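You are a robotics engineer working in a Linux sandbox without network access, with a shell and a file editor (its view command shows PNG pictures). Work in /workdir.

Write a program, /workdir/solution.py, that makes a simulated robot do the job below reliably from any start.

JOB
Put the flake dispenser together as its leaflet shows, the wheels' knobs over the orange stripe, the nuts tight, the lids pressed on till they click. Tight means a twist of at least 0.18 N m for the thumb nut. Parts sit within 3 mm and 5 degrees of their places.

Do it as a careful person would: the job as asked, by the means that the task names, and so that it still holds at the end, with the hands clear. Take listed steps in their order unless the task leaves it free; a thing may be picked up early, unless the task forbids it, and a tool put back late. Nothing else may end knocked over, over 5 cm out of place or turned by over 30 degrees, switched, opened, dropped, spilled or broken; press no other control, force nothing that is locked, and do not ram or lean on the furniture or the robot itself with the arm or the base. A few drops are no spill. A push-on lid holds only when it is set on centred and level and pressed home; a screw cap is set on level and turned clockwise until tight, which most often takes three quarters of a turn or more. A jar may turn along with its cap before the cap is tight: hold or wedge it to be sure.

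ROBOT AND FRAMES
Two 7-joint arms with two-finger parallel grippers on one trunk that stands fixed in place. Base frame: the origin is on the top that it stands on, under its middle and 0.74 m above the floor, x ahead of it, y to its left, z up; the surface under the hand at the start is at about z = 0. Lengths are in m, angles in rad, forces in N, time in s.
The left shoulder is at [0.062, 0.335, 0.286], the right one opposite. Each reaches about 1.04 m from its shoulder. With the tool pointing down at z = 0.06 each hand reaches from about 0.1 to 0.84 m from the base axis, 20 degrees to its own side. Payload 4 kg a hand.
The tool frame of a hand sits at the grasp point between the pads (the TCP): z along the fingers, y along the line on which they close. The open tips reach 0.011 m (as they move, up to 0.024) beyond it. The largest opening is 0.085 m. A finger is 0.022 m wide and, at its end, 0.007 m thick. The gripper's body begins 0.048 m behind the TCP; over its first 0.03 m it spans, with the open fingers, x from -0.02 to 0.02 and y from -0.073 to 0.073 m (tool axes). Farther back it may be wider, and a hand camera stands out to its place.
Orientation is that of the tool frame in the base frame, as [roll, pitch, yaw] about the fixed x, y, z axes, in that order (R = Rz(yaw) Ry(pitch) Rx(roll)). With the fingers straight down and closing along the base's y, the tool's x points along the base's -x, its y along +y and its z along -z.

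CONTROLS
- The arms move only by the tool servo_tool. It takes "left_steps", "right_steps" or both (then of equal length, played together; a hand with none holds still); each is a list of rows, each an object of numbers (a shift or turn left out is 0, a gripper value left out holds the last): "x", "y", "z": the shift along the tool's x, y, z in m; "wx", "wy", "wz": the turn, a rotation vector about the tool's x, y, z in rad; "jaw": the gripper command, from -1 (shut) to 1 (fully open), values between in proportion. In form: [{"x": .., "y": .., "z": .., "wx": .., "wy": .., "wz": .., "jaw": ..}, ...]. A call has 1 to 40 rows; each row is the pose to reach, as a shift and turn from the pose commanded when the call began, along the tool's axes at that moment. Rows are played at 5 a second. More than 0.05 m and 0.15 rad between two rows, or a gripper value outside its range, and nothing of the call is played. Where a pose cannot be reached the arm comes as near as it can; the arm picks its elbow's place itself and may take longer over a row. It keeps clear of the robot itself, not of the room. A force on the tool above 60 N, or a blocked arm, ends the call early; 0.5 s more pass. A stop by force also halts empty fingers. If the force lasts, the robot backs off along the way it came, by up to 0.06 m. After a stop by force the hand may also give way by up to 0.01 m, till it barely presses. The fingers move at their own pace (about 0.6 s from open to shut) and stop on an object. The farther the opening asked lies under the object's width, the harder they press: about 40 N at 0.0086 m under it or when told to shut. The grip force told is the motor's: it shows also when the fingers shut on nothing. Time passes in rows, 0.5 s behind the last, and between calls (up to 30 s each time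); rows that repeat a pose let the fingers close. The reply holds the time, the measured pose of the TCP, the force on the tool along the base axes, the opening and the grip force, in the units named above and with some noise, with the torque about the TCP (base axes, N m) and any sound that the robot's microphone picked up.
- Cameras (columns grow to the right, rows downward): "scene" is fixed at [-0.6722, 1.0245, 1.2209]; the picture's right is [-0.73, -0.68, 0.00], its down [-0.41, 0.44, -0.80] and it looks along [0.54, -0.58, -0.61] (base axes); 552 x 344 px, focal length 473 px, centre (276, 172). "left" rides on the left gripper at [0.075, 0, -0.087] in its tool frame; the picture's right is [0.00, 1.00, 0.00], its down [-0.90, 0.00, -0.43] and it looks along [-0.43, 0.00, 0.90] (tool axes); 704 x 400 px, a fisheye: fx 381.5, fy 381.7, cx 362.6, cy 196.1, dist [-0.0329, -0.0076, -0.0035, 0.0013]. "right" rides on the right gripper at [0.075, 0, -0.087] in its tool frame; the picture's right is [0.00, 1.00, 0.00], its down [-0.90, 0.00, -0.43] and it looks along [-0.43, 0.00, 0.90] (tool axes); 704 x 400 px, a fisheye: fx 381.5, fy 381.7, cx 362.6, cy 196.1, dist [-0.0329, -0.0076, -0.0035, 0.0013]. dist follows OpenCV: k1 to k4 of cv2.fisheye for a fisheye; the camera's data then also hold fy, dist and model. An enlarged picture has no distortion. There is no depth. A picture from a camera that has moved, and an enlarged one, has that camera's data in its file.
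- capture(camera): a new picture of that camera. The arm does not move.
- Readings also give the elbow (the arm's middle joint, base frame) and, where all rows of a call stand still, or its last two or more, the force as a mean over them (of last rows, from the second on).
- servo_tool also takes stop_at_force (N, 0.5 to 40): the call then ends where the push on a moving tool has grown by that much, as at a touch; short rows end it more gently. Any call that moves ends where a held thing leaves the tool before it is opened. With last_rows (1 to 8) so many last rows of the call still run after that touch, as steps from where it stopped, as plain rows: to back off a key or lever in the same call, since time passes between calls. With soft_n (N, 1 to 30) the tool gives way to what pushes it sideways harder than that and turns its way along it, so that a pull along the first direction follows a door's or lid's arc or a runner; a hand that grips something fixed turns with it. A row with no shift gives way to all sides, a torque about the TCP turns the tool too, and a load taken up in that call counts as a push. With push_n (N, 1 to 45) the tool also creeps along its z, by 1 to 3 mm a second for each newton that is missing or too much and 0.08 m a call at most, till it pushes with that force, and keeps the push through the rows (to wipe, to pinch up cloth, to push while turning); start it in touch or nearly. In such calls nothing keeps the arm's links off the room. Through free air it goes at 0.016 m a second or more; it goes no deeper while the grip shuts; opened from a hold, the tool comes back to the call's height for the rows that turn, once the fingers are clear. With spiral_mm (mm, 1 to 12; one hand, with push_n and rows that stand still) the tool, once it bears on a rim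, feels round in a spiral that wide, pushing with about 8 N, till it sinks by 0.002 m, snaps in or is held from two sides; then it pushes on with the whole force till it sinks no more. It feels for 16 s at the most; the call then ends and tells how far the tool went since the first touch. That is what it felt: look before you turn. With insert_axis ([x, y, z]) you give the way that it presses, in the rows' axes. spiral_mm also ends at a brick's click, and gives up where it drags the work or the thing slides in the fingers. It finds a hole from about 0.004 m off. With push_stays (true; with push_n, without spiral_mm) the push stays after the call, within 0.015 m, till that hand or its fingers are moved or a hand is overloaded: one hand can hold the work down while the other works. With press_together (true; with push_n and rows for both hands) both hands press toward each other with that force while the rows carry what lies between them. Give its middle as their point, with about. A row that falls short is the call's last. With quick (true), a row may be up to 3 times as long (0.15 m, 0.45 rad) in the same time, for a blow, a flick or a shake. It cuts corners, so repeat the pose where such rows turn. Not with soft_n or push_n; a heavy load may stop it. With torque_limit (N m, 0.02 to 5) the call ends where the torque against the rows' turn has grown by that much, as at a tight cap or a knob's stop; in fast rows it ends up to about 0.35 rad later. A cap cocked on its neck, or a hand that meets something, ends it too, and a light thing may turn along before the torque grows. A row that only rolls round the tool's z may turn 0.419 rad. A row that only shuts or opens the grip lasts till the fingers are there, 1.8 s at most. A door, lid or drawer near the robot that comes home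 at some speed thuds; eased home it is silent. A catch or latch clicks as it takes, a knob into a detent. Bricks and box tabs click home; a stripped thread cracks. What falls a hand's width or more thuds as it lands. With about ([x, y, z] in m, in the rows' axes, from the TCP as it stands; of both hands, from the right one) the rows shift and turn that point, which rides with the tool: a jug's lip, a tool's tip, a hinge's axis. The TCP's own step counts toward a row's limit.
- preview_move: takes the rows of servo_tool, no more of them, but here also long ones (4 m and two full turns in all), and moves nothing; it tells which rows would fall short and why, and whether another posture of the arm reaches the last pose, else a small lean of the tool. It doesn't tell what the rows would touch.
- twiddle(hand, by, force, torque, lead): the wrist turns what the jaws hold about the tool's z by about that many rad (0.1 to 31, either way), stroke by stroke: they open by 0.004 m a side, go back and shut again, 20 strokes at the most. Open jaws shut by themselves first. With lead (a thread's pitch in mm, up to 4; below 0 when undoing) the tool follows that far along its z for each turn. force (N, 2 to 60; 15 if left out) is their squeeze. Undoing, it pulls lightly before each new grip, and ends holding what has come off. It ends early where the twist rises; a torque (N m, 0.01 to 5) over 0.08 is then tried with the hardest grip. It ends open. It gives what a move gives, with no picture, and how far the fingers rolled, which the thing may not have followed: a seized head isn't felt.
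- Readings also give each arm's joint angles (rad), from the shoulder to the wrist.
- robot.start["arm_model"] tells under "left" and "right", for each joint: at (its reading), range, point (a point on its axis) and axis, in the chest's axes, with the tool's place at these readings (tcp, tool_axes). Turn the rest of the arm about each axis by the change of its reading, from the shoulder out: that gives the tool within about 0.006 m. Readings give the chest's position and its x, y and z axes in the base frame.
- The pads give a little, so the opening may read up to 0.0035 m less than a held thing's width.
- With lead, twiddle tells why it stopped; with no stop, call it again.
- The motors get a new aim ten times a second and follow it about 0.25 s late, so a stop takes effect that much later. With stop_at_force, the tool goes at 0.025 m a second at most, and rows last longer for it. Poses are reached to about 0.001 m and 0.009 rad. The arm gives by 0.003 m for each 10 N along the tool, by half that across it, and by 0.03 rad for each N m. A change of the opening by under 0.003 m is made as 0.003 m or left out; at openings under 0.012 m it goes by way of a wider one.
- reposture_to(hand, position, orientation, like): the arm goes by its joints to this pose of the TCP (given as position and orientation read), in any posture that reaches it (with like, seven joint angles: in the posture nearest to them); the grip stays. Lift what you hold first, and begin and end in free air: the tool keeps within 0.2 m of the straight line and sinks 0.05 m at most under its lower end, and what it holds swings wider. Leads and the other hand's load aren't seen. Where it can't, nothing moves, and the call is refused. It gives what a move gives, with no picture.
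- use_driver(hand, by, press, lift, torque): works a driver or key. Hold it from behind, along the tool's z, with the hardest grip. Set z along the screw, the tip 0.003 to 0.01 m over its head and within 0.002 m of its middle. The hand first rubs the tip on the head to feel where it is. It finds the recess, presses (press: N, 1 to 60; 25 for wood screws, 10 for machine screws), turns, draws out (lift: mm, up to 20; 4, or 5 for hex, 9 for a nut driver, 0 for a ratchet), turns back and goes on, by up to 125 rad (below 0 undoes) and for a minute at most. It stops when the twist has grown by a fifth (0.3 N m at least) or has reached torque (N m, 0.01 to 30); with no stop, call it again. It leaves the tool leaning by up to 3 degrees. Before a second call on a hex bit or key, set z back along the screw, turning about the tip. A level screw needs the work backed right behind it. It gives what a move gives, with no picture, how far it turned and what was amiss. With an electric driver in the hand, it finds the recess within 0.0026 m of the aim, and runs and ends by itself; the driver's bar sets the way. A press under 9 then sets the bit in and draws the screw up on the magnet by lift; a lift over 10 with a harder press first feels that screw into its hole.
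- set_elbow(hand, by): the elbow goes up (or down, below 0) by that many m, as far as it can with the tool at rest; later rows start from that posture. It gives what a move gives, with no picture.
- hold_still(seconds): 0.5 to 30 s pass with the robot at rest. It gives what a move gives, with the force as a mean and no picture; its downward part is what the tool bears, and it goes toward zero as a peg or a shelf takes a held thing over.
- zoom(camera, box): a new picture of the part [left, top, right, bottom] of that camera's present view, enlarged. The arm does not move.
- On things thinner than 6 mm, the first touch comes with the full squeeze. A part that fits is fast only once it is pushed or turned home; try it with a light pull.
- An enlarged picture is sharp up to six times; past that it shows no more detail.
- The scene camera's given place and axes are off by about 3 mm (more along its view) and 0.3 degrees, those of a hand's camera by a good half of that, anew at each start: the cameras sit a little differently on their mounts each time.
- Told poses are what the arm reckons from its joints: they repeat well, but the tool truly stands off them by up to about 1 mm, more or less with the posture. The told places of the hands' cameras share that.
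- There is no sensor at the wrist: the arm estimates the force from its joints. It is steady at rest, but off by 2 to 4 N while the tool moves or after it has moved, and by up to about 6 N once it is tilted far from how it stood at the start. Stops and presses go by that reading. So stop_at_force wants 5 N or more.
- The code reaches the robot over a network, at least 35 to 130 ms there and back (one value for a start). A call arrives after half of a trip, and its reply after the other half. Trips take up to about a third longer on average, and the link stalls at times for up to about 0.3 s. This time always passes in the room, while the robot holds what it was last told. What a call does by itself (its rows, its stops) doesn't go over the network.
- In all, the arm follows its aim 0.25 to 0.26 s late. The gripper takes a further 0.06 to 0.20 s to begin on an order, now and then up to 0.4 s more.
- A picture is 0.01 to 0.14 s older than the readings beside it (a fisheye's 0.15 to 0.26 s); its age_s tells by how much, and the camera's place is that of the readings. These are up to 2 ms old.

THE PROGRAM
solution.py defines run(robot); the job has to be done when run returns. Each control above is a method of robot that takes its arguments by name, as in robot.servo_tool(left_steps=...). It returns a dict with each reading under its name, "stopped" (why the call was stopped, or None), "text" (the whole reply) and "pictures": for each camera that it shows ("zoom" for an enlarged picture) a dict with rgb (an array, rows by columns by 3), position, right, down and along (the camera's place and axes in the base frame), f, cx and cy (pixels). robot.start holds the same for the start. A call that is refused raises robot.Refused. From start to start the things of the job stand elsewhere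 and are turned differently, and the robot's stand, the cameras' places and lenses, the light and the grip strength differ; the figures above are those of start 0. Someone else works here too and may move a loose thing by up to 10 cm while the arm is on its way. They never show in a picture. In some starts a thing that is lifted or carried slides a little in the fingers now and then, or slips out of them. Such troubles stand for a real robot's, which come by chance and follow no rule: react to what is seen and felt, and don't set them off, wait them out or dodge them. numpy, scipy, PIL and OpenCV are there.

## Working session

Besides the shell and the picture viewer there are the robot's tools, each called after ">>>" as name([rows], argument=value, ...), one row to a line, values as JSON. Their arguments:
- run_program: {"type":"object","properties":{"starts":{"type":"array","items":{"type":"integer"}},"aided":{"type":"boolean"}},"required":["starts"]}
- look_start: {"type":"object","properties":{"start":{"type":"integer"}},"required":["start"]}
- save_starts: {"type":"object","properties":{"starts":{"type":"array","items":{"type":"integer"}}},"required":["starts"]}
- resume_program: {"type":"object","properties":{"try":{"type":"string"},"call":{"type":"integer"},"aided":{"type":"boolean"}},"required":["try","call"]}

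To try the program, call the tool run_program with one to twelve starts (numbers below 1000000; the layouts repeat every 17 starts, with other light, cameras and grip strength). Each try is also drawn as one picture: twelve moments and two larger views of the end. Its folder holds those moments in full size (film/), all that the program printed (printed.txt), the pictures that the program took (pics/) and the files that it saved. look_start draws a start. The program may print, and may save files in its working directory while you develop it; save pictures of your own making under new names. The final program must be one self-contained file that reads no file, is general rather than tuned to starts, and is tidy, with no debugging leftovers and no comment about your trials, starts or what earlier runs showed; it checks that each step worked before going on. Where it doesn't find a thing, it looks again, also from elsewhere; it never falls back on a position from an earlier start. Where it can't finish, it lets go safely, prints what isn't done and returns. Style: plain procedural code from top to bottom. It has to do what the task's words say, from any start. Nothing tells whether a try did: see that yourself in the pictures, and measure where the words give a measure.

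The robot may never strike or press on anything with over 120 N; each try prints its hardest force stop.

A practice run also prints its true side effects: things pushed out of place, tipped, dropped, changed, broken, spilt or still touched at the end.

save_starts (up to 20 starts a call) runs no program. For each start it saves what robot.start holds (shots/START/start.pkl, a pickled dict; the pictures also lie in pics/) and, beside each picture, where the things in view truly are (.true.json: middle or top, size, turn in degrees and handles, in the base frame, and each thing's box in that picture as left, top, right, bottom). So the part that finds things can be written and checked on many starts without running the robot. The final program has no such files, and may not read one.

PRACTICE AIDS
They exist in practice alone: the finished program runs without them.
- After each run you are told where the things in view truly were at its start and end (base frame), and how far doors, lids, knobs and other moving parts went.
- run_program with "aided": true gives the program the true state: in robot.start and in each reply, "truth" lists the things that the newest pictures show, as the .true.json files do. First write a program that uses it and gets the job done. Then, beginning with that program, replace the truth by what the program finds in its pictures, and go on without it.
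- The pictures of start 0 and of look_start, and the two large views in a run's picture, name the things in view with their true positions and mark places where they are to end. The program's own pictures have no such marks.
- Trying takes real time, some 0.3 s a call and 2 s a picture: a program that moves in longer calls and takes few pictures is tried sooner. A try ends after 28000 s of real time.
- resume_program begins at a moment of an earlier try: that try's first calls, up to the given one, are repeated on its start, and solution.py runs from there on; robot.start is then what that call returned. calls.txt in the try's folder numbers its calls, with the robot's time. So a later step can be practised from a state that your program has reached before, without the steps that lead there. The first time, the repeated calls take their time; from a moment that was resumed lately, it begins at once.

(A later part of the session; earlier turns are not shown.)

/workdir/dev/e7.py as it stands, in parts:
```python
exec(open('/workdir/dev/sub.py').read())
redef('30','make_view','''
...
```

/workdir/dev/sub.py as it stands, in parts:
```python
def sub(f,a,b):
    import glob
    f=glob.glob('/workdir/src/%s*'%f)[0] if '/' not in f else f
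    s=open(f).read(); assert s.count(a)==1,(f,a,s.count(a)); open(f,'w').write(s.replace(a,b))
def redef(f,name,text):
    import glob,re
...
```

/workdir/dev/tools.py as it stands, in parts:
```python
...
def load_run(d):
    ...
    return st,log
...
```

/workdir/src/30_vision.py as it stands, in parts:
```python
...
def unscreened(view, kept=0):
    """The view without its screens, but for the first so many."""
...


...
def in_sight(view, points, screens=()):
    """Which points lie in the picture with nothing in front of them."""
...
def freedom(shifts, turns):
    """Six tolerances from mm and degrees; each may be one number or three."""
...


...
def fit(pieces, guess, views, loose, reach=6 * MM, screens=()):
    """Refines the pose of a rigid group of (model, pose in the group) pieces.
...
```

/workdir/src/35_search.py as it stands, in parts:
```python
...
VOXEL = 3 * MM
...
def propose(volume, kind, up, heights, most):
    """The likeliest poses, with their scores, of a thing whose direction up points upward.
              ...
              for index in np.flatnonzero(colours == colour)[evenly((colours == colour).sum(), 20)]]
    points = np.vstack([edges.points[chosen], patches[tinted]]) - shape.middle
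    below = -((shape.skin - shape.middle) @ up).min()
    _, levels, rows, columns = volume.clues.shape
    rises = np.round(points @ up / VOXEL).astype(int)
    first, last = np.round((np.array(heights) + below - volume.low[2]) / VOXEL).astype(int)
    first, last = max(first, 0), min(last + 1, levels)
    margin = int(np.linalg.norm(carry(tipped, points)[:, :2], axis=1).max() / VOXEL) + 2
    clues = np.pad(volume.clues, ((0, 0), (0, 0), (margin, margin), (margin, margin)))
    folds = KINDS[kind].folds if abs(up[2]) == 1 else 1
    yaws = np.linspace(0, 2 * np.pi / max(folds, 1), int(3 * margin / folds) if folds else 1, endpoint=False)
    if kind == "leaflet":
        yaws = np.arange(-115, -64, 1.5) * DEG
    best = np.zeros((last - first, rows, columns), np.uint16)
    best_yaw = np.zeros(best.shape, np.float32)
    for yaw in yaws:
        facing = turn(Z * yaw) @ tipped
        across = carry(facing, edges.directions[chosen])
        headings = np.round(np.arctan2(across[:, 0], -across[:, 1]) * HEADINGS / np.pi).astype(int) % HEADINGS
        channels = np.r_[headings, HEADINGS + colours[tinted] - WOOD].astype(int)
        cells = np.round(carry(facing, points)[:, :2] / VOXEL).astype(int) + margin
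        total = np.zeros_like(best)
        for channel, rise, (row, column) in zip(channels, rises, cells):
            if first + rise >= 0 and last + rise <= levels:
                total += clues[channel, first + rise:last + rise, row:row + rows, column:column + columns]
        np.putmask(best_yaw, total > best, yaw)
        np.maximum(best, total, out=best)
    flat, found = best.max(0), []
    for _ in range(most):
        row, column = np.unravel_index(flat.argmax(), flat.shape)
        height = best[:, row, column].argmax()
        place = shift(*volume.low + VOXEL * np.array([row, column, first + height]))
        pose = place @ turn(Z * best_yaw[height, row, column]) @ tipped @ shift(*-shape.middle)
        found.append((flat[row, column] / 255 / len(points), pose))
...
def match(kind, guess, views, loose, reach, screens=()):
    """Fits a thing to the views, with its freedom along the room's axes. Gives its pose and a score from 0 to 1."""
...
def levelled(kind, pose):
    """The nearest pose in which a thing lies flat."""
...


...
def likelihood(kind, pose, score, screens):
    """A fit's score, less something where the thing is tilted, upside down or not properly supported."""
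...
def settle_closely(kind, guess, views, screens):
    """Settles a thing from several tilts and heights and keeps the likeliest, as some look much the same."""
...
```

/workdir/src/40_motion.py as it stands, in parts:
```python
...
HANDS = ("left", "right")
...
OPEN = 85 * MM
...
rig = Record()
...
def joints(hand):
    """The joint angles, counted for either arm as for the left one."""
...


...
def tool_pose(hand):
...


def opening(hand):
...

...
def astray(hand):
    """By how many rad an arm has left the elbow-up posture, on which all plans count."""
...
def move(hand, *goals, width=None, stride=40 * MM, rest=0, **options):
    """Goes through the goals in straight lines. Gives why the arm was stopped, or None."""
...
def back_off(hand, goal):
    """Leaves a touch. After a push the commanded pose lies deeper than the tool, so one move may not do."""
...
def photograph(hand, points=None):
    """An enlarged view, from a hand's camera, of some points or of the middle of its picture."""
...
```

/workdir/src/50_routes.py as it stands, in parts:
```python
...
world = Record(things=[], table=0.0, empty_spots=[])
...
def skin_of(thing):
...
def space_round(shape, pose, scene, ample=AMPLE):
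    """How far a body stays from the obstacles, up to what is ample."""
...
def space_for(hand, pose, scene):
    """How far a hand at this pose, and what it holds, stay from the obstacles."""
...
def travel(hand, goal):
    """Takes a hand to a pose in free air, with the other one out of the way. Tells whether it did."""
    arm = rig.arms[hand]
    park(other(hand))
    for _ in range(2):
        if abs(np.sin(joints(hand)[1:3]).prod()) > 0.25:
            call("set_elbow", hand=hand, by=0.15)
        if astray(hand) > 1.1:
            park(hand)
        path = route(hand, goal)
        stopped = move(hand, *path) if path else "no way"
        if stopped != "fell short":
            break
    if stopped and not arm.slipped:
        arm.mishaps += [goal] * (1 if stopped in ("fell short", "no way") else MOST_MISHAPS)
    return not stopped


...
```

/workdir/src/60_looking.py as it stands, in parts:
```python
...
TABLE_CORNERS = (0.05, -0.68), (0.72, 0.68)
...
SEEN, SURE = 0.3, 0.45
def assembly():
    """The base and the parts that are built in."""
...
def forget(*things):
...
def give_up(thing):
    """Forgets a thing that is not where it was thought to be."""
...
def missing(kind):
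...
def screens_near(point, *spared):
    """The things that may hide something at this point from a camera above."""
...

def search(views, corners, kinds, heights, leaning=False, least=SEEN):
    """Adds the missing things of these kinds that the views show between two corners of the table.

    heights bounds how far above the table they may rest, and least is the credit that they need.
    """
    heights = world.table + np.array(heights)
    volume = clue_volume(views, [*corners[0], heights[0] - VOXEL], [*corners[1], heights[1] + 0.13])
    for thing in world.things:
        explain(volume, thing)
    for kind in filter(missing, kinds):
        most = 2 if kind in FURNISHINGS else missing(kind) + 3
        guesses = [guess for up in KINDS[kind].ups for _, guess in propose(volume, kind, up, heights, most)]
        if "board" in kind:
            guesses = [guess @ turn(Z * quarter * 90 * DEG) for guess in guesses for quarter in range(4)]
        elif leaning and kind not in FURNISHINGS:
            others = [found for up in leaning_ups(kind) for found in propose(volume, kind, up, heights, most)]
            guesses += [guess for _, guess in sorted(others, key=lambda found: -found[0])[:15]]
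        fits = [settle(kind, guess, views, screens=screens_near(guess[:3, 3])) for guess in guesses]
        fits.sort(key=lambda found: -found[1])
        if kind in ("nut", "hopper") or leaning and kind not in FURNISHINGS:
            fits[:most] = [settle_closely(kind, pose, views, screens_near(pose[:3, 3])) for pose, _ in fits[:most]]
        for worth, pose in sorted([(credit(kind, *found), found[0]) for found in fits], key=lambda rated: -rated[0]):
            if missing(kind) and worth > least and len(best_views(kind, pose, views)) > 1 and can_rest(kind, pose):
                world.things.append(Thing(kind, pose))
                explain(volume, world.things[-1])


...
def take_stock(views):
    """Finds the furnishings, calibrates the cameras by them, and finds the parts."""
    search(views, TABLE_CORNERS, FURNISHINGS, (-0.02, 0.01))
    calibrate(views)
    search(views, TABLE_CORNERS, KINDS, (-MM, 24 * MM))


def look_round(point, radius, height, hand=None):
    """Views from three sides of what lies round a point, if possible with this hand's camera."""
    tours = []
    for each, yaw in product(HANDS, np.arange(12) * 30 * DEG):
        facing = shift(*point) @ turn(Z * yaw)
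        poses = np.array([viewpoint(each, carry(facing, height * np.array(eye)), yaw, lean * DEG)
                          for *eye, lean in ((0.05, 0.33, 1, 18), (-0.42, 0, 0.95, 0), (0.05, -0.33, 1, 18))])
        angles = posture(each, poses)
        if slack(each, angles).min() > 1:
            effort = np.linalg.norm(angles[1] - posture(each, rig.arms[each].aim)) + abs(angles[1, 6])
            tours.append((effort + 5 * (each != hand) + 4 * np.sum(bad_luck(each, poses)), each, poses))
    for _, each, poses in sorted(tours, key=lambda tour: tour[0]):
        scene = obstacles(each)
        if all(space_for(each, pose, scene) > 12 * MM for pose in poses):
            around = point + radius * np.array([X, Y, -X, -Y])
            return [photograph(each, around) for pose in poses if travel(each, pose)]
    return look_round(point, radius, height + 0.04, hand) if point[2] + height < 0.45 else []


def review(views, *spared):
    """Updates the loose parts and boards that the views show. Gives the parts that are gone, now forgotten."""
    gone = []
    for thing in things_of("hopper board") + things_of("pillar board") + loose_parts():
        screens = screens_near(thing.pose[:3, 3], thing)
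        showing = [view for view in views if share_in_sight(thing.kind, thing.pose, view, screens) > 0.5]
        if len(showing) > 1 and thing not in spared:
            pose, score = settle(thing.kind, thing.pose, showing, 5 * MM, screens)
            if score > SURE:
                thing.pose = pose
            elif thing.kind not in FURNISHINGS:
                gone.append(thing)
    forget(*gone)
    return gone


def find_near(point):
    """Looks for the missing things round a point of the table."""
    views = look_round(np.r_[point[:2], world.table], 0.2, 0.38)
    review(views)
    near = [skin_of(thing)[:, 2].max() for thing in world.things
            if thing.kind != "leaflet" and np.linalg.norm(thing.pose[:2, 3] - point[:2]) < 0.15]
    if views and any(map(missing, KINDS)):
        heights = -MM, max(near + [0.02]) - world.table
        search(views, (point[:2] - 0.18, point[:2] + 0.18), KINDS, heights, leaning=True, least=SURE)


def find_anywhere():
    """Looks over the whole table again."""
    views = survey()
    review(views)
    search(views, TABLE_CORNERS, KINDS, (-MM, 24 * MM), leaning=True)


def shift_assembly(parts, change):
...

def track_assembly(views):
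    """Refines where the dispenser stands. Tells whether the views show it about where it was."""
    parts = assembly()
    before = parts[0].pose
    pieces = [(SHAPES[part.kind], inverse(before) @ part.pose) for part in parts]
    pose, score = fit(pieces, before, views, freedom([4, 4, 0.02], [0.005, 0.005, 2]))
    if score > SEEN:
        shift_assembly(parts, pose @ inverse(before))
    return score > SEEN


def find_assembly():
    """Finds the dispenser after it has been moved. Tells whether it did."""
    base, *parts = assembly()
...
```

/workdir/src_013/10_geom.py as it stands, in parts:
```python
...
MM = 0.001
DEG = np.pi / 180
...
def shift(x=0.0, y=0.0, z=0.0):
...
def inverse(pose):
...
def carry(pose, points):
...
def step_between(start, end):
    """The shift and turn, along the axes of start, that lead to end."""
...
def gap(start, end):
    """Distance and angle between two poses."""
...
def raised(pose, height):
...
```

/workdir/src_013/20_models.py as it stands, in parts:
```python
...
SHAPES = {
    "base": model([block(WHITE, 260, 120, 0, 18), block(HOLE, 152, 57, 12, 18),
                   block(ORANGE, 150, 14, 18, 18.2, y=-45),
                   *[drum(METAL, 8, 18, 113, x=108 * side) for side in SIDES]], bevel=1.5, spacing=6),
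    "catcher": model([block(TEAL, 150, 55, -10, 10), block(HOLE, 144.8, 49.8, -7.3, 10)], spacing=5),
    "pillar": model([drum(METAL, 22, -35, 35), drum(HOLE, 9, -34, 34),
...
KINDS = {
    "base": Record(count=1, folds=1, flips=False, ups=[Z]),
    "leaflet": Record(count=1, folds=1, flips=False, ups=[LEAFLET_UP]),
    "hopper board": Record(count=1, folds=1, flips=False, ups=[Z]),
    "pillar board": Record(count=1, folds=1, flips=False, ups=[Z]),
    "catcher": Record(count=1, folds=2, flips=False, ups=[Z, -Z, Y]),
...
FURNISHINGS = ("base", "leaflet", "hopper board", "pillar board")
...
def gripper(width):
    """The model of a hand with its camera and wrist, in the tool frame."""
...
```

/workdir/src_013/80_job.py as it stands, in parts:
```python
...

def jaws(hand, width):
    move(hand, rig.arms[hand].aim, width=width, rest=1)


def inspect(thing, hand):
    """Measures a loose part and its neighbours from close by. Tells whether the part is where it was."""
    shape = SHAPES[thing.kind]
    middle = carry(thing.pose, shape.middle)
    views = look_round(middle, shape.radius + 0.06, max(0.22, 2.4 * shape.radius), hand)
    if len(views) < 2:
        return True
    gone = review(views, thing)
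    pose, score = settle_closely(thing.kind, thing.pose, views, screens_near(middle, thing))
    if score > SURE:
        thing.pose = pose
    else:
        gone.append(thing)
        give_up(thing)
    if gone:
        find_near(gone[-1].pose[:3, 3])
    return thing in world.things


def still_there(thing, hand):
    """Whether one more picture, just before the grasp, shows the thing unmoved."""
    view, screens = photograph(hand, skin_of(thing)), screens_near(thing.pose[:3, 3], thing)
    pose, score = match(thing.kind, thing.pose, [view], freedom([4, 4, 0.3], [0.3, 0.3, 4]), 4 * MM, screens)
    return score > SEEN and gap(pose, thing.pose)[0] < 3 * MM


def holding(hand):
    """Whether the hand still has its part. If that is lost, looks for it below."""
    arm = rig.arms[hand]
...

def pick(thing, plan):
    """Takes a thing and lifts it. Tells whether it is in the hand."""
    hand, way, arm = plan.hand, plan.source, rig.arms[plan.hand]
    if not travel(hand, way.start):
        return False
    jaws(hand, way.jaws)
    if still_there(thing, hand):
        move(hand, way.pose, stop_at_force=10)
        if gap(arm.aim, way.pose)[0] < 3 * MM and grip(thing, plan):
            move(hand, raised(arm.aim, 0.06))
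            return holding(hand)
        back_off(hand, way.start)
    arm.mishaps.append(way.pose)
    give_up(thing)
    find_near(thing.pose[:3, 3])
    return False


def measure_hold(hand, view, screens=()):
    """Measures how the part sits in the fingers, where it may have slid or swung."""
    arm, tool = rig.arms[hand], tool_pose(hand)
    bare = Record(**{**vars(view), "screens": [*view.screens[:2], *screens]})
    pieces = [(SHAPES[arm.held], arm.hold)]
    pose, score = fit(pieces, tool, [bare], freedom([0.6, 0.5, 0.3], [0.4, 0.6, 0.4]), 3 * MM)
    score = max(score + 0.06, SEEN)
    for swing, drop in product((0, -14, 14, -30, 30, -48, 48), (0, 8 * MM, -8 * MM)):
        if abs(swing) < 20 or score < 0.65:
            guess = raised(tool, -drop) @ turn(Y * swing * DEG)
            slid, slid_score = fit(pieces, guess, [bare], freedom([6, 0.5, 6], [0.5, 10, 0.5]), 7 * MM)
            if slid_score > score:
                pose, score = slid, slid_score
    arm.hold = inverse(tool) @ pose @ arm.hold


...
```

```bash
cd /workdir; cat dev/sub.py dev/detect.py dev/plantest.py dev/pre.py dev/odd.sh dev/build.sh; ls; ls runs 2>/dev/null | tail -30
```

```text
def sub(f,a,b):
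    import glob
    f=glob.glob('/workdir/src/%s*'%f)[0] if '/' not in f else f
    s=open(f).read(); assert s.count(a)==1,(f,a,s.count(a)); open(f,'w').write(s.replace(a,b))
def redef(f,name,text):
    import glob,re
    f=glob.glob('/workdir/src/%s*'%f)[0]
    s=open(f).read(); m=re.search(r'^def %s\(.*?\n\n\n'%name,s,re.S|re.M); assert m,name
    open(f,'w').write(s[:m.start()]+(text.strip('\n')+'\n\n\n' if text else '')+s[m.end():])
exec(open('dev/pre.py').read())
np.set_printoptions(precision=1)
for a in sys.argv[1:]:
  d=a if '/' in a else sorted(glob.glob(f'runs/0[1-9]*_start{a}'))[-1]; s=int(d.split('start')[1]); st,log=load_run(d); tr=truth(s); world.things=[]; world.table=0
  views=[run_view(d,log,n+1) for n,e in enumerate(log[:70]) if 'pic' in e][:18]
  _cal=calibrate; C=[]
  def calibrate(v): _cal(v); C.append(np.array([step_between(np.eye(4),rig.arms[h].correction)*[1e3,1e3,1e3,57,57,57] for h in HANDS]))
  t=time.time(); take_stock(views); t=time.time()-t; calibrate=_cal
  out=['%d'%s]; E=[]; SC=[]
  for x in world.things:
        ctr=carry(x.pose,SHAPES[x.kind].middle); dd=min([np.linalg.norm(ctr-y['centre']) for y in tr if y['kind']==x.kind] or [-.001])
        sc=match(x.kind,x.pose,best_views(x.kind,x.pose,views),freedom(1,1),0,screens_near(ctr,x))[1]
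        tl=gap(x.pose,levelled(x.kind,x.pose))[1]/DEG
        if x.kind not in FURNISHINGS: E.append(dd*1000); SC.append(sc)
        lim=.03 if x.kind=='leaflet' else .0025
        if dd>lim or tl>(3 if x.kind=='leaflet' else .5) or sc<.45: out.append('%s%.2f%s%s'%(x.kind[:3],sc,'' if dd<lim else ' BAD%.0f'%(dd*1000),' t%.0f'%tl if tl>.5 else ''))
  dc=(C[-1]-C[0]).reshape(2,2,3)
  print(' '.join(out),[k for k in KINDS if missing(k)],'err %.1f sc %.2f'%(np.median(E),np.mean(SC)),'dcal',np.linalg.norm(dc,axis=2).ravel(),round(t),flush=True)
  pickle.dump(({h:rig.arms[h].correction for h in HANDS},[(x.kind,x.pose) for x in world.things],world.table),open(d+'/found.pkl','wb'))
exec(open('dev/pre.py').read())
def tl(T): return round(np.arccos(np.clip(-T[2,2],-1,1))/DEG)
def ds(p): return '%s%.0f'%(p.hand[0],p.cost)+(' t%d/%d'%(tl(p.source.pose),tl(p.target.pose)) if tl(p.source.pose)+tl(p.target.pose) else '')
for a in sys.argv[1:]:
  d=a if '/' in a else sorted(glob.glob(f'runs/01[01]_start{a}'))[-1]; load_found(d); out=[a]; T=time.time()
  for step in leaflet_steps(things_of('base')[0]):
            options = [(plan_step(thing, step), thing) for thing in loose_parts(step.kind)]
            plan, thing = min(options, key=lambda option: option[0].cost if option[0] else np.inf)
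            s=step.kind[:3]+' '
            for _ in range(3):
              if not plan:
                p=plan_detour(thing,step); s+='DET '+(ds(p) if p else 'NONE')+' '
                if not p: break
                thing.pose=p.target.pose@p.hold; plan=plan_step(thing,step)
            out.append(s+(ds(plan) if plan else 'NONE'))
            thing.pose=place_of(step)[0]; thing.seat=step.seat
  print('|'.join(out),round(time.time()-T),flush=True)
import glob as _g
for f in sorted(_g.glob('/workdir/src/*.py'))+['/workdir/dev/tools.py']: exec(compile(open(f).read(),f,'exec'))
np.set_printoptions(precision=3,suppress=True,linewidth=170)
sh /workdir/dev/brief.sh $1 ${2:-0} ${3:-99999} 300 | sed -e 's/\[,\(\[\.,\.\],\?\)*\]//; s/\( \.\)\{2,\}//; s/cpu[0-9]\b//' | grep -v 'build_in.*True\|reposture.*True\|tighten.*True\|press_home.*True\|heard: snap\|torque ask' | grep -v '\(lower\|sink\|look_at_seat\).*\[ *\(-\?[01]\.[0-9]* *\)\{6\}\]' | sed -e 's/  */ /g; s/\[ /[/g' | cut -c1-${4:-110}
cd /workdir && cat src/*.py $@ dev/hook.py > solution.py && python3 -c "import ast;ast.parse(open('solution.py').read())" && wc -l solution.py
dev
pics
runs
shots
solution.py
src
src_011
src_013
start0
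tab.py
tab.txt
v
008_start3
009_start3
010_start0
010_start10
010_start11
010_start13
010_start14
010_start15
010_start16
010_start27
010_start5
010_start6
010_start8
010_start9
011_start13
011_start15
011_start3
012_start3
013_start102
013_start103
013_start104
013_start106
013_start107
013_start108
013_start110
013_start111
013_start112
013_start113
013_start114
013_start117
```

```bash
cd /workdir && cat dev/tools.py dev/cands.py; export OMP_NUM_THREADS=1 OPENBLAS_NUM_THREADS=1; (python3 dev/detect.py 102 103 104 106 107 108 > /tmp/d1.txt 2>&1 &) ; (python3 dev/detect.py 110 112 113 114 117 0 > /tmp/d2.txt 2>&1 &); sleep 120; cat /tmp/d1.txt /tmp/d2.txt
```

```text
import json,glob,pickle,sys,time
def load_view(f,corr=None):
    p=json.load(open(f[:-4]+'.json')); p['rgb']=cv2.imread(f)[:,:,::-1]
    v=make_view(p,[]); v.rgb=p['rgb']; v.name=f
    return v
def draw(view,items,crop=None,size=None,screens=()):
    im=np.ascontiguousarray(view.rgb[:,:,::-1]); sc=1; o=np.zeros(2)
    if crop is not None:
        c=project(view,np.array(crop[0])); r=crop[1]*view.focal/np.linalg.norm(view.camera[:3,3]-crop[0])
        sc=size/(2*r); o=c-r
        im=cv2.warpAffine(im,np.array([[sc,0,-o[0]*sc],[0,sc,-o[1]*sc]]),(size,size),flags=cv2.INTER_CUBIC)
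    for it in items:
        shape,pose=it[:2]
        e=outline(shape,carry(inverse(pose),view.camera[:3,3])); P=carry(pose,e.points); s=in_sight(view,P,[x for x in screens if x[1] is not pose])
        for p,c in zip((project(view,P[s])-o)*sc,e.colours[s]):
            cv2.circle(im,tuple(int(round(x*16)) for x in p),16,(255,0,255) if c>1 else (0,255,255),-1,cv2.LINE_AA,4)
        if len(it)>2:
            p=(project(view,carry(pose,shape.middle))-o)*sc
            if np.abs(p).max()<5000: cv2.putText(im,it[2],(int(p[0])-20,int(p[1])),0,0.45,(0,0,255),1,cv2.LINE_AA)
    return im
def montage(ims,cols,out,w=None):
    if w: ims=[cv2.resize(i,(w,w*i.shape[0]//i.shape[1]),interpolation=cv2.INTER_AREA) for i in ims]
    ims=list(ims)
    while len(ims)%cols: ims.append(ims[0]*0)
    cv2.imwrite(out,np.vstack([np.hstack(ims[r:r+cols]) for r in range(0,len(ims),cols)]))
def fit_dims(fn,par,groups,bevel=0.5,spacing=2,iters=4,camfree=(0.5,0.05),verbose=True):
    """groups: list of [pose, views]; each view has own small offset; returns the fitted parameters"""
    names=list(par); par=dict(par)
    obs=[]
    m=model(fn(**par),bevel,spacing)
    for gi,(pose,views) in enumerate(groups):
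        pose,sc=fit([(m,np.eye(4))],pose,views,freedom(10,5))
        for v in views:
            p,sc=fit([(m,np.eye(4))],pose,[v],freedom(2,0.4),reach=4*MM); obs.append([v,p,pose])
    for it in range(iters):
        m=model(fn(**par),bevel,spacing); reach=[3,2,1.5,1,1,1,1][it]*MM
        dS=[(np.array(fn(**{**par,n:par[n]+1}))-m.solids)[:,:6] for n in names]
        finds=[];slopes=[];N=len(names)+6*len(obs)
        for i,(v,p,p0) in enumerate(obs):
            f=find_edges(m,p,v,max(reach,1.5*MM))
            if f is None: continue
            J=np.zeros((len(f.points),N)); s=m.solids[f.owners]; u=(f.points-s[:,:3])/s[:,3:6]
            for k,d in enumerate(dS): J[:,k]=((d[f.owners,:3]+d[f.owners,3:6]*u)*f.normals).sum(1)
            J[:,len(names)+6*i:len(names)+6*i+6]=edge_slopes(f,np.eye(4)); finds.append(f); slopes.append(J)
        drift=np.concatenate([np.zeros(len(names))]+[step_between(o[2],o[1]) for o in obs])
        st=solve_edges(finds,slopes,reach*np.geomspace(0.5,0.2,8),drift,np.r_[np.ones(len(names))*2,np.tile(freedom(2,0.4),len(obs))])
        for k,n in enumerate(names): par[n]+=st[k]
        for i,o in enumerate(obs): o[1]=nudged(o[1],st[len(names)+6*i:][:6])
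    if verbose: print({k:round(float(v),2) for k,v in par.items()},[round(agreement([f]),2).item() for f in finds])
    return par,model(fn(**par),bevel,spacing),obs
def load_run(d):
    st,log=pickle.load(open(d+'/log.pkl','rb'))
    set_up_rig(Record(start=st,Refused=Exception))
    return st,log
def at_call(log,n): rig.readings=log[n-1]
def run_view(d,log,n,corr=None):
    e=log[n-1]; rig.readings=e; h=e['args']['camera']
    p=dict(e['pic']); p['rgb']=cv2.imread(sorted(glob.glob(d+'/pics/*_zoom.png'),key=lambda f:int(f.split('/')[-1].split('_')[0]))[sum('pic' in x for x in log[:n-1])])[:,:,::-1]
    v=make_view(p,[(gripper(opening(k)),tool_pose(k)) for k in HANDS]+[(robot_stand(),np.eye(4))]); v.rgb=p['rgb']; v.hand=h; v.n=n; v.angles=joints(h); v.camera=skew(h)@v.told@(e['corr'] if corr is None else corr)[h]
    return v
NAMES={'dispenser base':'base','crumb catcher':'catcher','bridge plate':'plate','pillar':'pillar','chute':'chute','paddle wheel':'wheel','hopper':'hopper','thumb nut':'nut','hopper lid':'lid','dispenser leaflet':'leaflet','hopper board':'hopper board','pillar board':'pillar board'}
def truth(s):
    seen={}
    for c in ['scene','left','right']:
        for t in json.load(open(f'/workdir/shots/{s}/pics/000_{c}.true.json'))['things']:
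            t['kind']=NAMES[t['name']]; seen[(t['name'],tuple(t['centre']))]=t
    return list(seen.values())
def load_found(d):
    st,log=load_run(d); corr,things,world.table=pickle.load(open(d+'/found.pkl','rb'))
    world.things=[Thing(*x) for x in things]
    for h in HANDS: rig.arms[h].correction=corr[h]; rig.arms[h].aim=rig.arms[h].parking
    return st,log,corr
def state_at(log,n):
    e=log[n-1]; rig.readings=dict(e); world.things=[Thing(*x) for x in e['things']]; world.table=e['table']
    for h in HANDS:
        vars(rig.arms[h]).update(e['arms'][h]); rig.arms[h].correction=e['corr'][h]
def fit_dims2(fn,par,obs,bevel=0.5,spacing=1.5,free=(0.35,0.3),reaches=(3,2,1.5,1,.7)):
    """obs: list of [view, pose]; tight prior on each pose"""
    names=list(par); par=dict(par); obs=[[v,p,p] for v,p in obs]
    for reach in np.array(reaches)*MM:
        m=model(fn(**par),bevel,spacing)
        dS=[(np.array(fn(**{**par,n:par[n]+1}))-m.solids)[:,:6] for n in names]
        finds=[];slopes=[];N=len(names)+6*len(obs)
        for i,(v,p,p0) in enumerate(obs):
            f=find_edges(m,p,v,max(reach,1.2*MM))
            if f is None: continue
            J=np.zeros((len(f.points),N)); s=m.solids[f.owners]; u=(f.points-s[:,:3])/s[:,3:6]
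            for k,d in enumerate(dS): J[:,k]=((d[f.owners,:3]+d[f.owners,3:6]*u)*f.normals).sum(1)
            J[:,len(names)+6*i:len(names)+6*i+6]=edge_slopes(f,np.eye(4)); finds.append(f); slopes.append(J)
        drift=np.concatenate([np.zeros(len(names))]+[step_between(o[2],o[1]) for o in obs])
        st=solve_edges(finds,slopes,reach*np.geomspace(0.5,0.2,8),drift,np.r_[np.ones(len(names))*2,np.tile(freedom(*free),len(obs))])
        for k,n in enumerate(names): par[n]+=st[k]
        for i,o in enumerate(obs): o[1]=nudged(o[1],st[len(names)+6*i:][:6])
    print({k:round(float(v),2) for k,v in par.items()},[round(agreement([f]),2).item() for f in finds])
    return model(fn(**par),bevel,spacing),obs
def held_views(d,kind):
    st,log=load_run(d); out=[]; hold=None
    for n,e in enumerate(log):
        hs=[h for h in HANDS if e['arms'][h]['held']==kind]
        if not hs: hold=None; k=0; continue
        if hold is None: hold=e['arms'][hs[0]]['hold']
        if 'pic' in e and e['args']['camera']==hs[0]:
            k+=1
            if k==2:
                v=run_view(d,log,n+1); out.append([v,tool_pose(hs[0])@hold])
    return out
def close_views(d,kind):
    st,log=load_run(d); out=[]
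    for n,e in enumerate(log):
        if 'pic' in e and n+5<len(log) and any(log[n+4]['arms'][h]['held']==kind and not e['arms'][h]['held'] for h in HANDS):
            v=run_view(d,log,n+1); T=tool_pose(v.hand)@shift(z=.1)
            out.append([v,min([p for k,p,_ in e['things'] if k==kind],key=lambda p:gap(p,T)[0])])
    return out
exec(open('dev/pre.py').read())
d='runs/'+sys.argv[1].replace('s','_start',1); kind=sys.argv[2]; st,log=load_run(d)
n0=next(n for n,e in enumerate(log) if e['things']); corr=log[n0]['corr']
views=[run_view(d,log,n+1,corr) for n,e in enumerate(log[:n0]) if 'pic' in e]; state_at(log,n0+1)
print(len(views),'views; table',world.table,[(x.kind,(x.pose[:3,3]*1000).round().tolist()) for x in world.things if x.kind in FURNISHINGS+(kind,)])
forget(*things_of(kind)); _c=credit
def credit(k,p,s):
    r=_c(k,p,s); print((p[:3,3]*1000).round(),p[:3,2].round(2),'%.2f %.2f'%(s,r),'mis %.1f'%(1000*misfit(k,p,screens_near(p[:3,3]))),can_rest(k,p),len(best_views(k,p,views))); return r
search(views, TABLE_CORNERS, [kind], (-MM, 24 * MM))
102 lea0.24 pil0.39 BAD36 [] err 0.9 sc 0.75 dcal [0. 0. 0. 0.] 78
110 lea0.08 hop0.54 BAD4 t7 [] err 1.2 sc 0.79 dcal [0. 0. 0. 0.] 83
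```

```bash
cd /workdir && cat /tmp/d1.txt /tmp/d2.txt; cat > /tmp/a.py <<'E'
exec(open('dev/pre.py').read())
np.set_printoptions(precision=1)
A=[]
for d in sorted(glob.glob('runs/013_*')):
    try: st,log=load_run(d)
    except Exception: continue
    for n,e in enumerate(log):
        if e['control']=='set_elbow':
            h=e['args']['hand']; rig.readings=log[n-1]; a=astray(h); q=joints(h); T=tool_pose(h); rig.readings=e
            A.append('%.1f>%.1f(%.1f,%.1f)'%(a,astray(h),q[1],q[2]))
print(len(A),' '.join(A[::2]))
E
python3 /tmp/a.py; grep -h still_there runs/013_*/printed.txt | sed -e 's/.*still_there \([a-z]*\)@.*-> \([A-Z]\).*sc \(....\).*/\1 \3\2/' | sort | awk '{if($1!=k){printf "\n%s",$1;k=$1;c=0}; if(c++<9) printf " %s",$2}'
```

```text
102 lea0.24 pil0.39 BAD36 [] err 0.9 sc 0.75 dcal [0. 0. 0. 0.] 78
103 lea0.24 [] err 1.0 sc 0.78 dcal [0. 0. 0. 0.] 78
110 lea0.08 hop0.54 BAD4 t7 [] err 1.2 sc 0.79 dcal [0. 0. 0. 0.] 83
112 lea0.35 t1 nut0.88 t37 [] err 1.5 sc 0.79 dcal [0. 0. 0. 0.] 83
79 1.2>0.5(0.4,-0.8) 1.3>0.5(0.5,-1.0) 1.2>0.7(-0.5,-0.7) 2.3>2.6(0.5,-2.3) 2.3>2.7(-0.6,1.7) 2.3>3.1(-0.6,1.7) 1.8>1.0(-0.7,0.9) 2.1>2.8(-0.8,1.5) 2.5>2.5(-0.9,-1.6) 1.2>0.6(0.5,-0.9) 1.7>0.7(0.7,-1.7) 2.4>2.8(-0.5,2.1) 1.8>0.5(-0.8,-0.5) 1.4>0.4(0.6,1.4) 2.5>1.7(-1.2,-0.4) 1.8>1.2(-0.6,1.1) 1.7>0.2(-0.8,-0.7) 1.1>0.6(-0.6,-0.5) 1.5>0.7(-0.7,0.6) 1.3>0.6(-0.6,0.5) 1.8>0.5(-0.8,0.5) 1.3>0.5(-0.7,-0.6) 2.3>2.3(-1.1,0.4) 2.5>2.5(-0.9,1.6) 1.2>0.6(-0.6,-0.6) 2.5>2.5(-0.9,1.6) 2.2>2.2(-0.6,-1.6) 1.7>0.5(-0.8,0.2) 1.1>0.4(0.9,1.1) 1.4>0.2(-0.8,0.1) 1.5>0.4(-0.7,-0.6) 1.8>0.5(-0.8,0.6) 3.3>3.1(-0.8,1.9) 2.8>2.9(-0.8,1.8) 2.9>2.9(-1.7,0.7) 2.7>2.7(-1.5,0.9) 3.0>3.0(-1.6,0.8) 2.7>2.5(-1.2,1.5) 2.3>3.0(-0.8,1.8) 1.2>0.3(0.8,-1.2)

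catcher 0.78T 0.80T 0.81T 0.81T 0.82T 0.84T 0.84T 0.84T 0.85T
chute 0.76T 0.77T 0.78T 0.78T 0.78T 0.78T 0.78T 0.78T 0.78T
hopper 0.61T 0.68T 0.72T 0.76T 0.76T 0.76T 0.76T 0.76T 0.77T
lid 0.78F 0.78F 0.78T 0.79F 0.79F 0.79F 0.79T 0.80F 0.80F
nut 0.77T 0.79T 0.79T 0.80T 0.80T 0.81T 0.82T 0.82T 0.82T
pillar 0.70T 0.72T 0.73T 0.73T 0.73T 0.76T 0.76T 0.76T 0.77T
plate 0.87T 0.94T 0.94T 0.95T 0.95T 0.95T 0.95T 0.95T 0.95T
wheel 0.57F 0.58F 0.58F 0.59F 0.60F 0.62F 0.63T 0.64T 0.65T
```

```bash
cd /workdir && cat > /tmp/a.py <<'E'
exec(open('dev/pre.py').read())
np.set_printoptions(precision=1)
R={}
for d in sorted(glob.glob('runs/013_*')):
    try: st,log=load_run(d)
    except Exception: continue
    for n in range(5,len(log)):
        for h in HANDS:
            if log[n]['arms'][h]['held'] and not log[n-1]['arms'][h]['held']:
                R.setdefault(log[n]['arms'][h]['held'],[]).append([log[n-1][h+'_force'][2]-log[n-5][h+'_force'][2],log[n-1][h+'_force'][2]])
for k,v in R.items(): v=np.sort(np.array(v),axis=0); print(k,len(v),v[:4,0],v[-1,0].round(1),'abs',v[:4,1],v[-1,1])
E
python3 /tmp/a.py; cat /tmp/d1.txt /tmp/d2.txt
```

```text
catcher 17 [-4.1 -3.3 -1.9 -1.9] 0.6 abs [-3.6 -3.  -2.9 -2.9] 0.7
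pillar 23 [-4.5 -3.  -2.9 -2.1] 1.3 abs [-3.1 -2.5 -2.  -1.8] 0.6
plate 10 [-2.7 -2.7 -2.1 -1.9] 0.7 abs [-3.7 -2.5 -1.9 -1.6] 0.3
nut 23 [-9.6 -8.  -2.3 -2.1] 0.6 abs [-8.4 -7.6 -2.3 -2.2] 0.7
chute 23 [-3.  -2.4 -2.4 -2.1] 1.9 abs [-2.7 -2.6 -2.3 -2.2] 1.3
wheel 15 [-2.7 -2.4 -2.2 -2. ] -0.4 abs [-2.3 -1.9 -1.8 -1.7] 0.4
hopper 14 [-2.8 -2.1 -2.1 -1.9] 0.5 abs [-3.  -2.7 -2.5 -2.4] 0.9
lid 14 [-3.8 -2.6 -2.6 -2.3] 0.1 abs [-2.5 -1.8 -1.8 -1.7] 1.3
102 lea0.24 pil0.39 BAD36 [] err 0.9 sc 0.75 dcal [0. 0. 0. 0.] 78
103 lea0.24 [] err 1.0 sc 0.78 dcal [0. 0. 0. 0.] 78
110 lea0.08 hop0.54 BAD4 t7 [] err 1.2 sc 0.79 dcal [0. 0. 0. 0.] 83
112 lea0.35 t1 nut0.88 t37 [] err 1.5 sc 0.79 dcal [0. 0. 0. 0.] 83
```

```bash
cd /workdir && cat > dev/e8.py <<'E'
exec(open('/workdir/dev/sub.py').read())
sub('50','if abs(np.sin(joints(hand)[1:3]).prod()) > 0.25:','if astray(hand) > 0.7:')
# ---- search
sub('35','''    clues = np.pad(volume.clues, ((0, 0), (0, 0), (margin, margin), (margin, margin)))
''','')
sub('35','''        cells = np.round(carry(facing, points)[:, :2] / VOXEL).astype(int) + margin
        total = np.zeros_like(best)
        for channel, rise, (row, column) in zip(channels, rises, cells):
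            if first + rise >= 0 and last + rise <= levels:
                total += clues[channel, first + rise:last + rise, row:row + rows, column:column + columns]
''','''        cells = margin - np.round(carry(facing, points)[:, :2] / VOXEL).astype(int)
        total = np.zeros((len(best), rows + 2 * margin, columns + 2 * margin), np.uint16)
        for channel, rise, (row, column) in zip(channels, rises, cells):
            if first + rise >= 0 and last + rise <= levels:
                total[:, row:row + rows, column:column + columns] += volume.clues[channel, first + rise:last + rise]
        total = total[:, margin:-margin, margin:-margin]
''')
sub('60','def search(views, corners, kinds, heights, leaning=False, least=SEEN):','def search(views, corners, kinds, heights, thorough=False, least=SEEN):')
sub('60','''and least is the credit that they need.
''','''and least is the credit that they need.
    A thorough search tries more places, and poses in which a part leans on something.
''')
sub('60','''        most = 2 if kind in FURNISHINGS else missing(kind) + 3
        guesses = [guess for up in KINDS[kind].ups for _, guess in propose(volume, kind, up, heights, most)]
''','''        most = 2 if kind in FURNISHINGS else missing(kind) + 3
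        guesses = [guess for up in KINDS[kind].ups
                   for _, guess in propose(volume, kind, up, heights, most * (4 if thorough else 1))]
''')
sub('60','elif leaning and kind','elif thorough and kind')
sub('60','or leaning and kind','or thorough and kind')
sub('60','''    search(views, TABLE_CORNERS, KINDS, (-MM, 24 * MM))
''','''    search(views, TABLE_CORNERS, KINDS, (-MM, 24 * MM), least=SURE)
    search(views, TABLE_CORNERS, KINDS, (-MM, 24 * MM), thorough=True)
''')
sub('60','''    heights = world.table + np.array(heights)
''','''    if not views or not any(map(missing, kinds)):
        return
    heights = world.table + np.array(heights)
''')
sub('60','''    if views and any(map(missing, KINDS)):
        heights = -MM, max(near + [0.02]) - world.table
        search(views, (point[:2] - 0.18, point[:2] + 0.18), KINDS, heights, leaning=True, least=SURE)
''','''    heights = -MM, max(near + [0.02]) - world.table
    search(views, (point[:2] - 0.18, point[:2] + 0.18), KINDS, heights, thorough=True, least=SURE)
''')
sub('60','(-MM, 24 * MM), leaning=True)','(-MM, 24 * MM), thorough=True)')
sub('60','''        if all(space_for(each, pose, scene) > 12 * MM for pose in poses):''',
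 '''        if all(min(space_for(each, pose, scene), space_round(gripper(OPEN), pose, scene)) > 12 * MM for pose in poses):''')
sub('60','''            if score > SURE:
                thing.pose = pose''','''            if likelihood(thing.kind, pose, score, screens) > SURE:
                thing.pose = pose''')
redef('60','track_assembly','''
def track_assembly(views):
    """Refines where the dispenser stands. Tells whether the views show it about where it was."""
    parts = assembly()
    before = parts[0].pose
    pieces = [(SHAPES[part.kind], inverse(before) @ part.pose) for part in parts]
    guess = raised(levelled("base", before), world.table - before[2, 3])
    pose, score = max((fit(pieces, guess, views, freedom([reach, reach, 1.5], [0.15, 0.15, 3]), reach * MM)
                       for reach in (5, 14)), key=lambda found: found[1])
    if score > SURE:
        shift_assembly(parts, pose @ inverse(before))
    return score > SURE
''')
s=open('/workdir/src/60_looking.py').read()
s+='''def check_assembly(hand, point):
    """Looks round a point of the dispenser to learn how that stands now. Gives the views."""
    views = look_round(point, 0.15, min(0.22, world.table + 0.42 - point[2]), hand)
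    if not track_assembly(views):
        find_assembly()
    return views


def check_tops(views):
    """Forgets the hoppers and lids that should be in these views of the dispenser, but have come off."""
    for part in [part for part in assembly() if part.kind in ("hopper", "lid")][::-1]:
        screens = screens_near(part.pose[:3, 3], part)
        showing = [view for view in views if in_sight(view, skin_of(part)[np.argsort(-SHAPES[part.kind].skin[:, 2])[:50]], screens).mean() > 0.8]
        if len(showing) > 1 and match(part.kind, part.pose, showing, freedom(3, 2), 5 * MM, screens)[1] < SURE:
            forget(part)


'''
open('/workdir/src/60_looking.py','w').write(s)
# ---- handling
redef('80','inspect','''
def inspect(thing, hand):
    """Measures a loose part and its neighbours from close by. Tells whether the part is where it was."""
    shape = SHAPES[thing.kind]
    middle = carry(thing.pose, shape.middle)
    views = look_round(middle, shape.radius + 0.06, max(0.22, 2.4 * shape.radius), hand)
    if len(views) < 2:
        give_up(thing)
        return False
    gone = review(views, thing)
    screens = screens_near(middle, thing)
    pose, score = settle_closely(thing.kind, thing.pose, views, screens)
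    if likelihood(thing.kind, pose, score, screens) > SURE:
        thing.pose = pose
    else:
        gone.append(thing)
        give_up(thing)
    if gone:
        find_near(gone[-1].pose[:3, 3])
    return thing in world.things
''')
redef('80','still_there','''
def still_there(thing, hand):
    """Whether one more picture, just before the grasp, shows the thing about unmoved. Corrects its place."""
    view, screens = photograph(hand, skin_of(thing)), screens_near(thing.pose[:3, 3], thing)
    pose, score = match(thing.kind, thing.pose, [view], freedom([4, 4, 0.3], [0.3, 0.3, 4]), 5 * MM, screens)
    distance, angle = gap(pose, thing.pose)
    thing.pose = shift(*(pose - thing.pose)[:3, 3]) @ thing.pose
    return score > SURE and distance < 6 * MM and angle < 4 * DEG
''')
redef('80','grip','''
def grip(thing, plan, idle_force):
    """Closes the fingers on a thing and eases it off its support. Tells whether it, and no more, is in them.

    idle_force is the upward force that the empty hand reads.
    """
    hand, arm = plan.hand, rig.arms[plan.hand]
    jaws(hand, 0)
    if abs(opening(hand) - plan.width) < 4 * MM:
        closed = arm.aim
        aside, _, deeper = step_between(plan.source.pose, tool_pose(hand))[:3]
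        arm.hold, arm.width, arm.slipped = shift(-aside, 0, -deeper) @ plan.hold, plan.width, False
        stopped = move(hand, raised(closed, 0.025), stop_at_force=30)
        if arm.slipped or not stopped and idle_force - rig.readings[hand + "_force"][2] < HEAVY:
            arm.held = thing.kind
            forget(thing)
            return True
        move(hand, closed, stop_at_force=20)
    jaws(hand, plan.source.jaws)
    return False
''')
sub('80','''def jaws(hand, width):''','''# A load in N that no single part comes near.
HEAVY = 6.3


def jaws(hand, width):''')
redef('80','pick','''
def pick(thing, plan):
    """Takes a thing and lifts it. Tells whether it is in the hand."""
    hand, way, arm, planned = plan.hand, plan.source, rig.arms[plan.hand], thing.pose
    jaws(hand, way.jaws)
    if not travel(hand, way.start):
        return False
    if still_there(thing, hand):
        way.start, way.pose = thing.pose @ inverse(planned) @ [way.start, way.pose]
        move(hand, way.start, way.pose, stop_at_force=10) if False else None
        move(hand, way.start)
        idle_force = rig.readings[hand + "_force"][2]
        move(hand, way.pose, stop_at_force=10)
        if gap(arm.aim, way.pose)[0] < 3 * MM and grip(thing, plan, idle_force):
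            move(hand, raised(arm.aim, 0.06))
            return holding(hand)
        back_off(hand, way.start)
        arm.mishaps.append(way.pose)
    give_up(thing)
    find_near(thing.pose[:3, 3])
    return False
''')
sub('80','''        move(hand, way.start, way.pose, stop_at_force=10) if False else None
        move(hand, way.start)
        idle_force = rig.readings[hand + "_force"][2]
        move(hand, way.pose, stop_at_force=10)
''','''        idle_force = rig.readings[hand + "_force"][2]
        move(hand, way.start, way.pose, stop_at_force=10)
''')
sub('80','''    bare = Record(**{**vars(view), "screens": [*view.screens[:2], *screens]})
    pieces = [(SHAPES[arm.held], arm.hold)]
    pose, score = fit(pieces, tool, [bare], freedom([0.6, 0.5, 0.3], [0.4, 0.6, 0.4]), 3 * MM)
''','''    pieces, views = [(SHAPES[arm.held], arm.hold)], [unscreened(view, kept=2)]
    pose, score = fit(pieces, tool, views, freedom([0.6, 0.5, 0.3], [0.4, 0.6, 0.4]), 3 * MM, screens)
''')
sub('80','fit(pieces, guess, [bare], freedom([6, 0.5, 6], [0.5, 10, 0.5]), 7 * MM)','fit(pieces, guess, views, freedom([6, 0.5, 6], [0.5, 10, 0.5]), 7 * MM, screens)')
E
python3 dev/e8.py; cat /tmp/d1.txt /tmp/d2.txt
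```

```text
102 lea0.24 pil0.39 BAD36 [] err 0.9 sc 0.75 dcal [0. 0. 0. 0.] 78
103 lea0.24 [] err 1.0 sc 0.78 dcal [0. 0. 0. 0.] 78
104 lea0.32 BAD35 [] err 1.4 sc 0.76 dcal [0. 0. 0. 0.] 83
110 lea0.08 hop0.54 BAD4 t7 [] err 1.2 sc 0.79 dcal [0. 0. 0. 0.] 83
112 lea0.35 t1 nut0.88 t37 [] err 1.5 sc 0.79 dcal [0. 0. 0. 0.] 83
```

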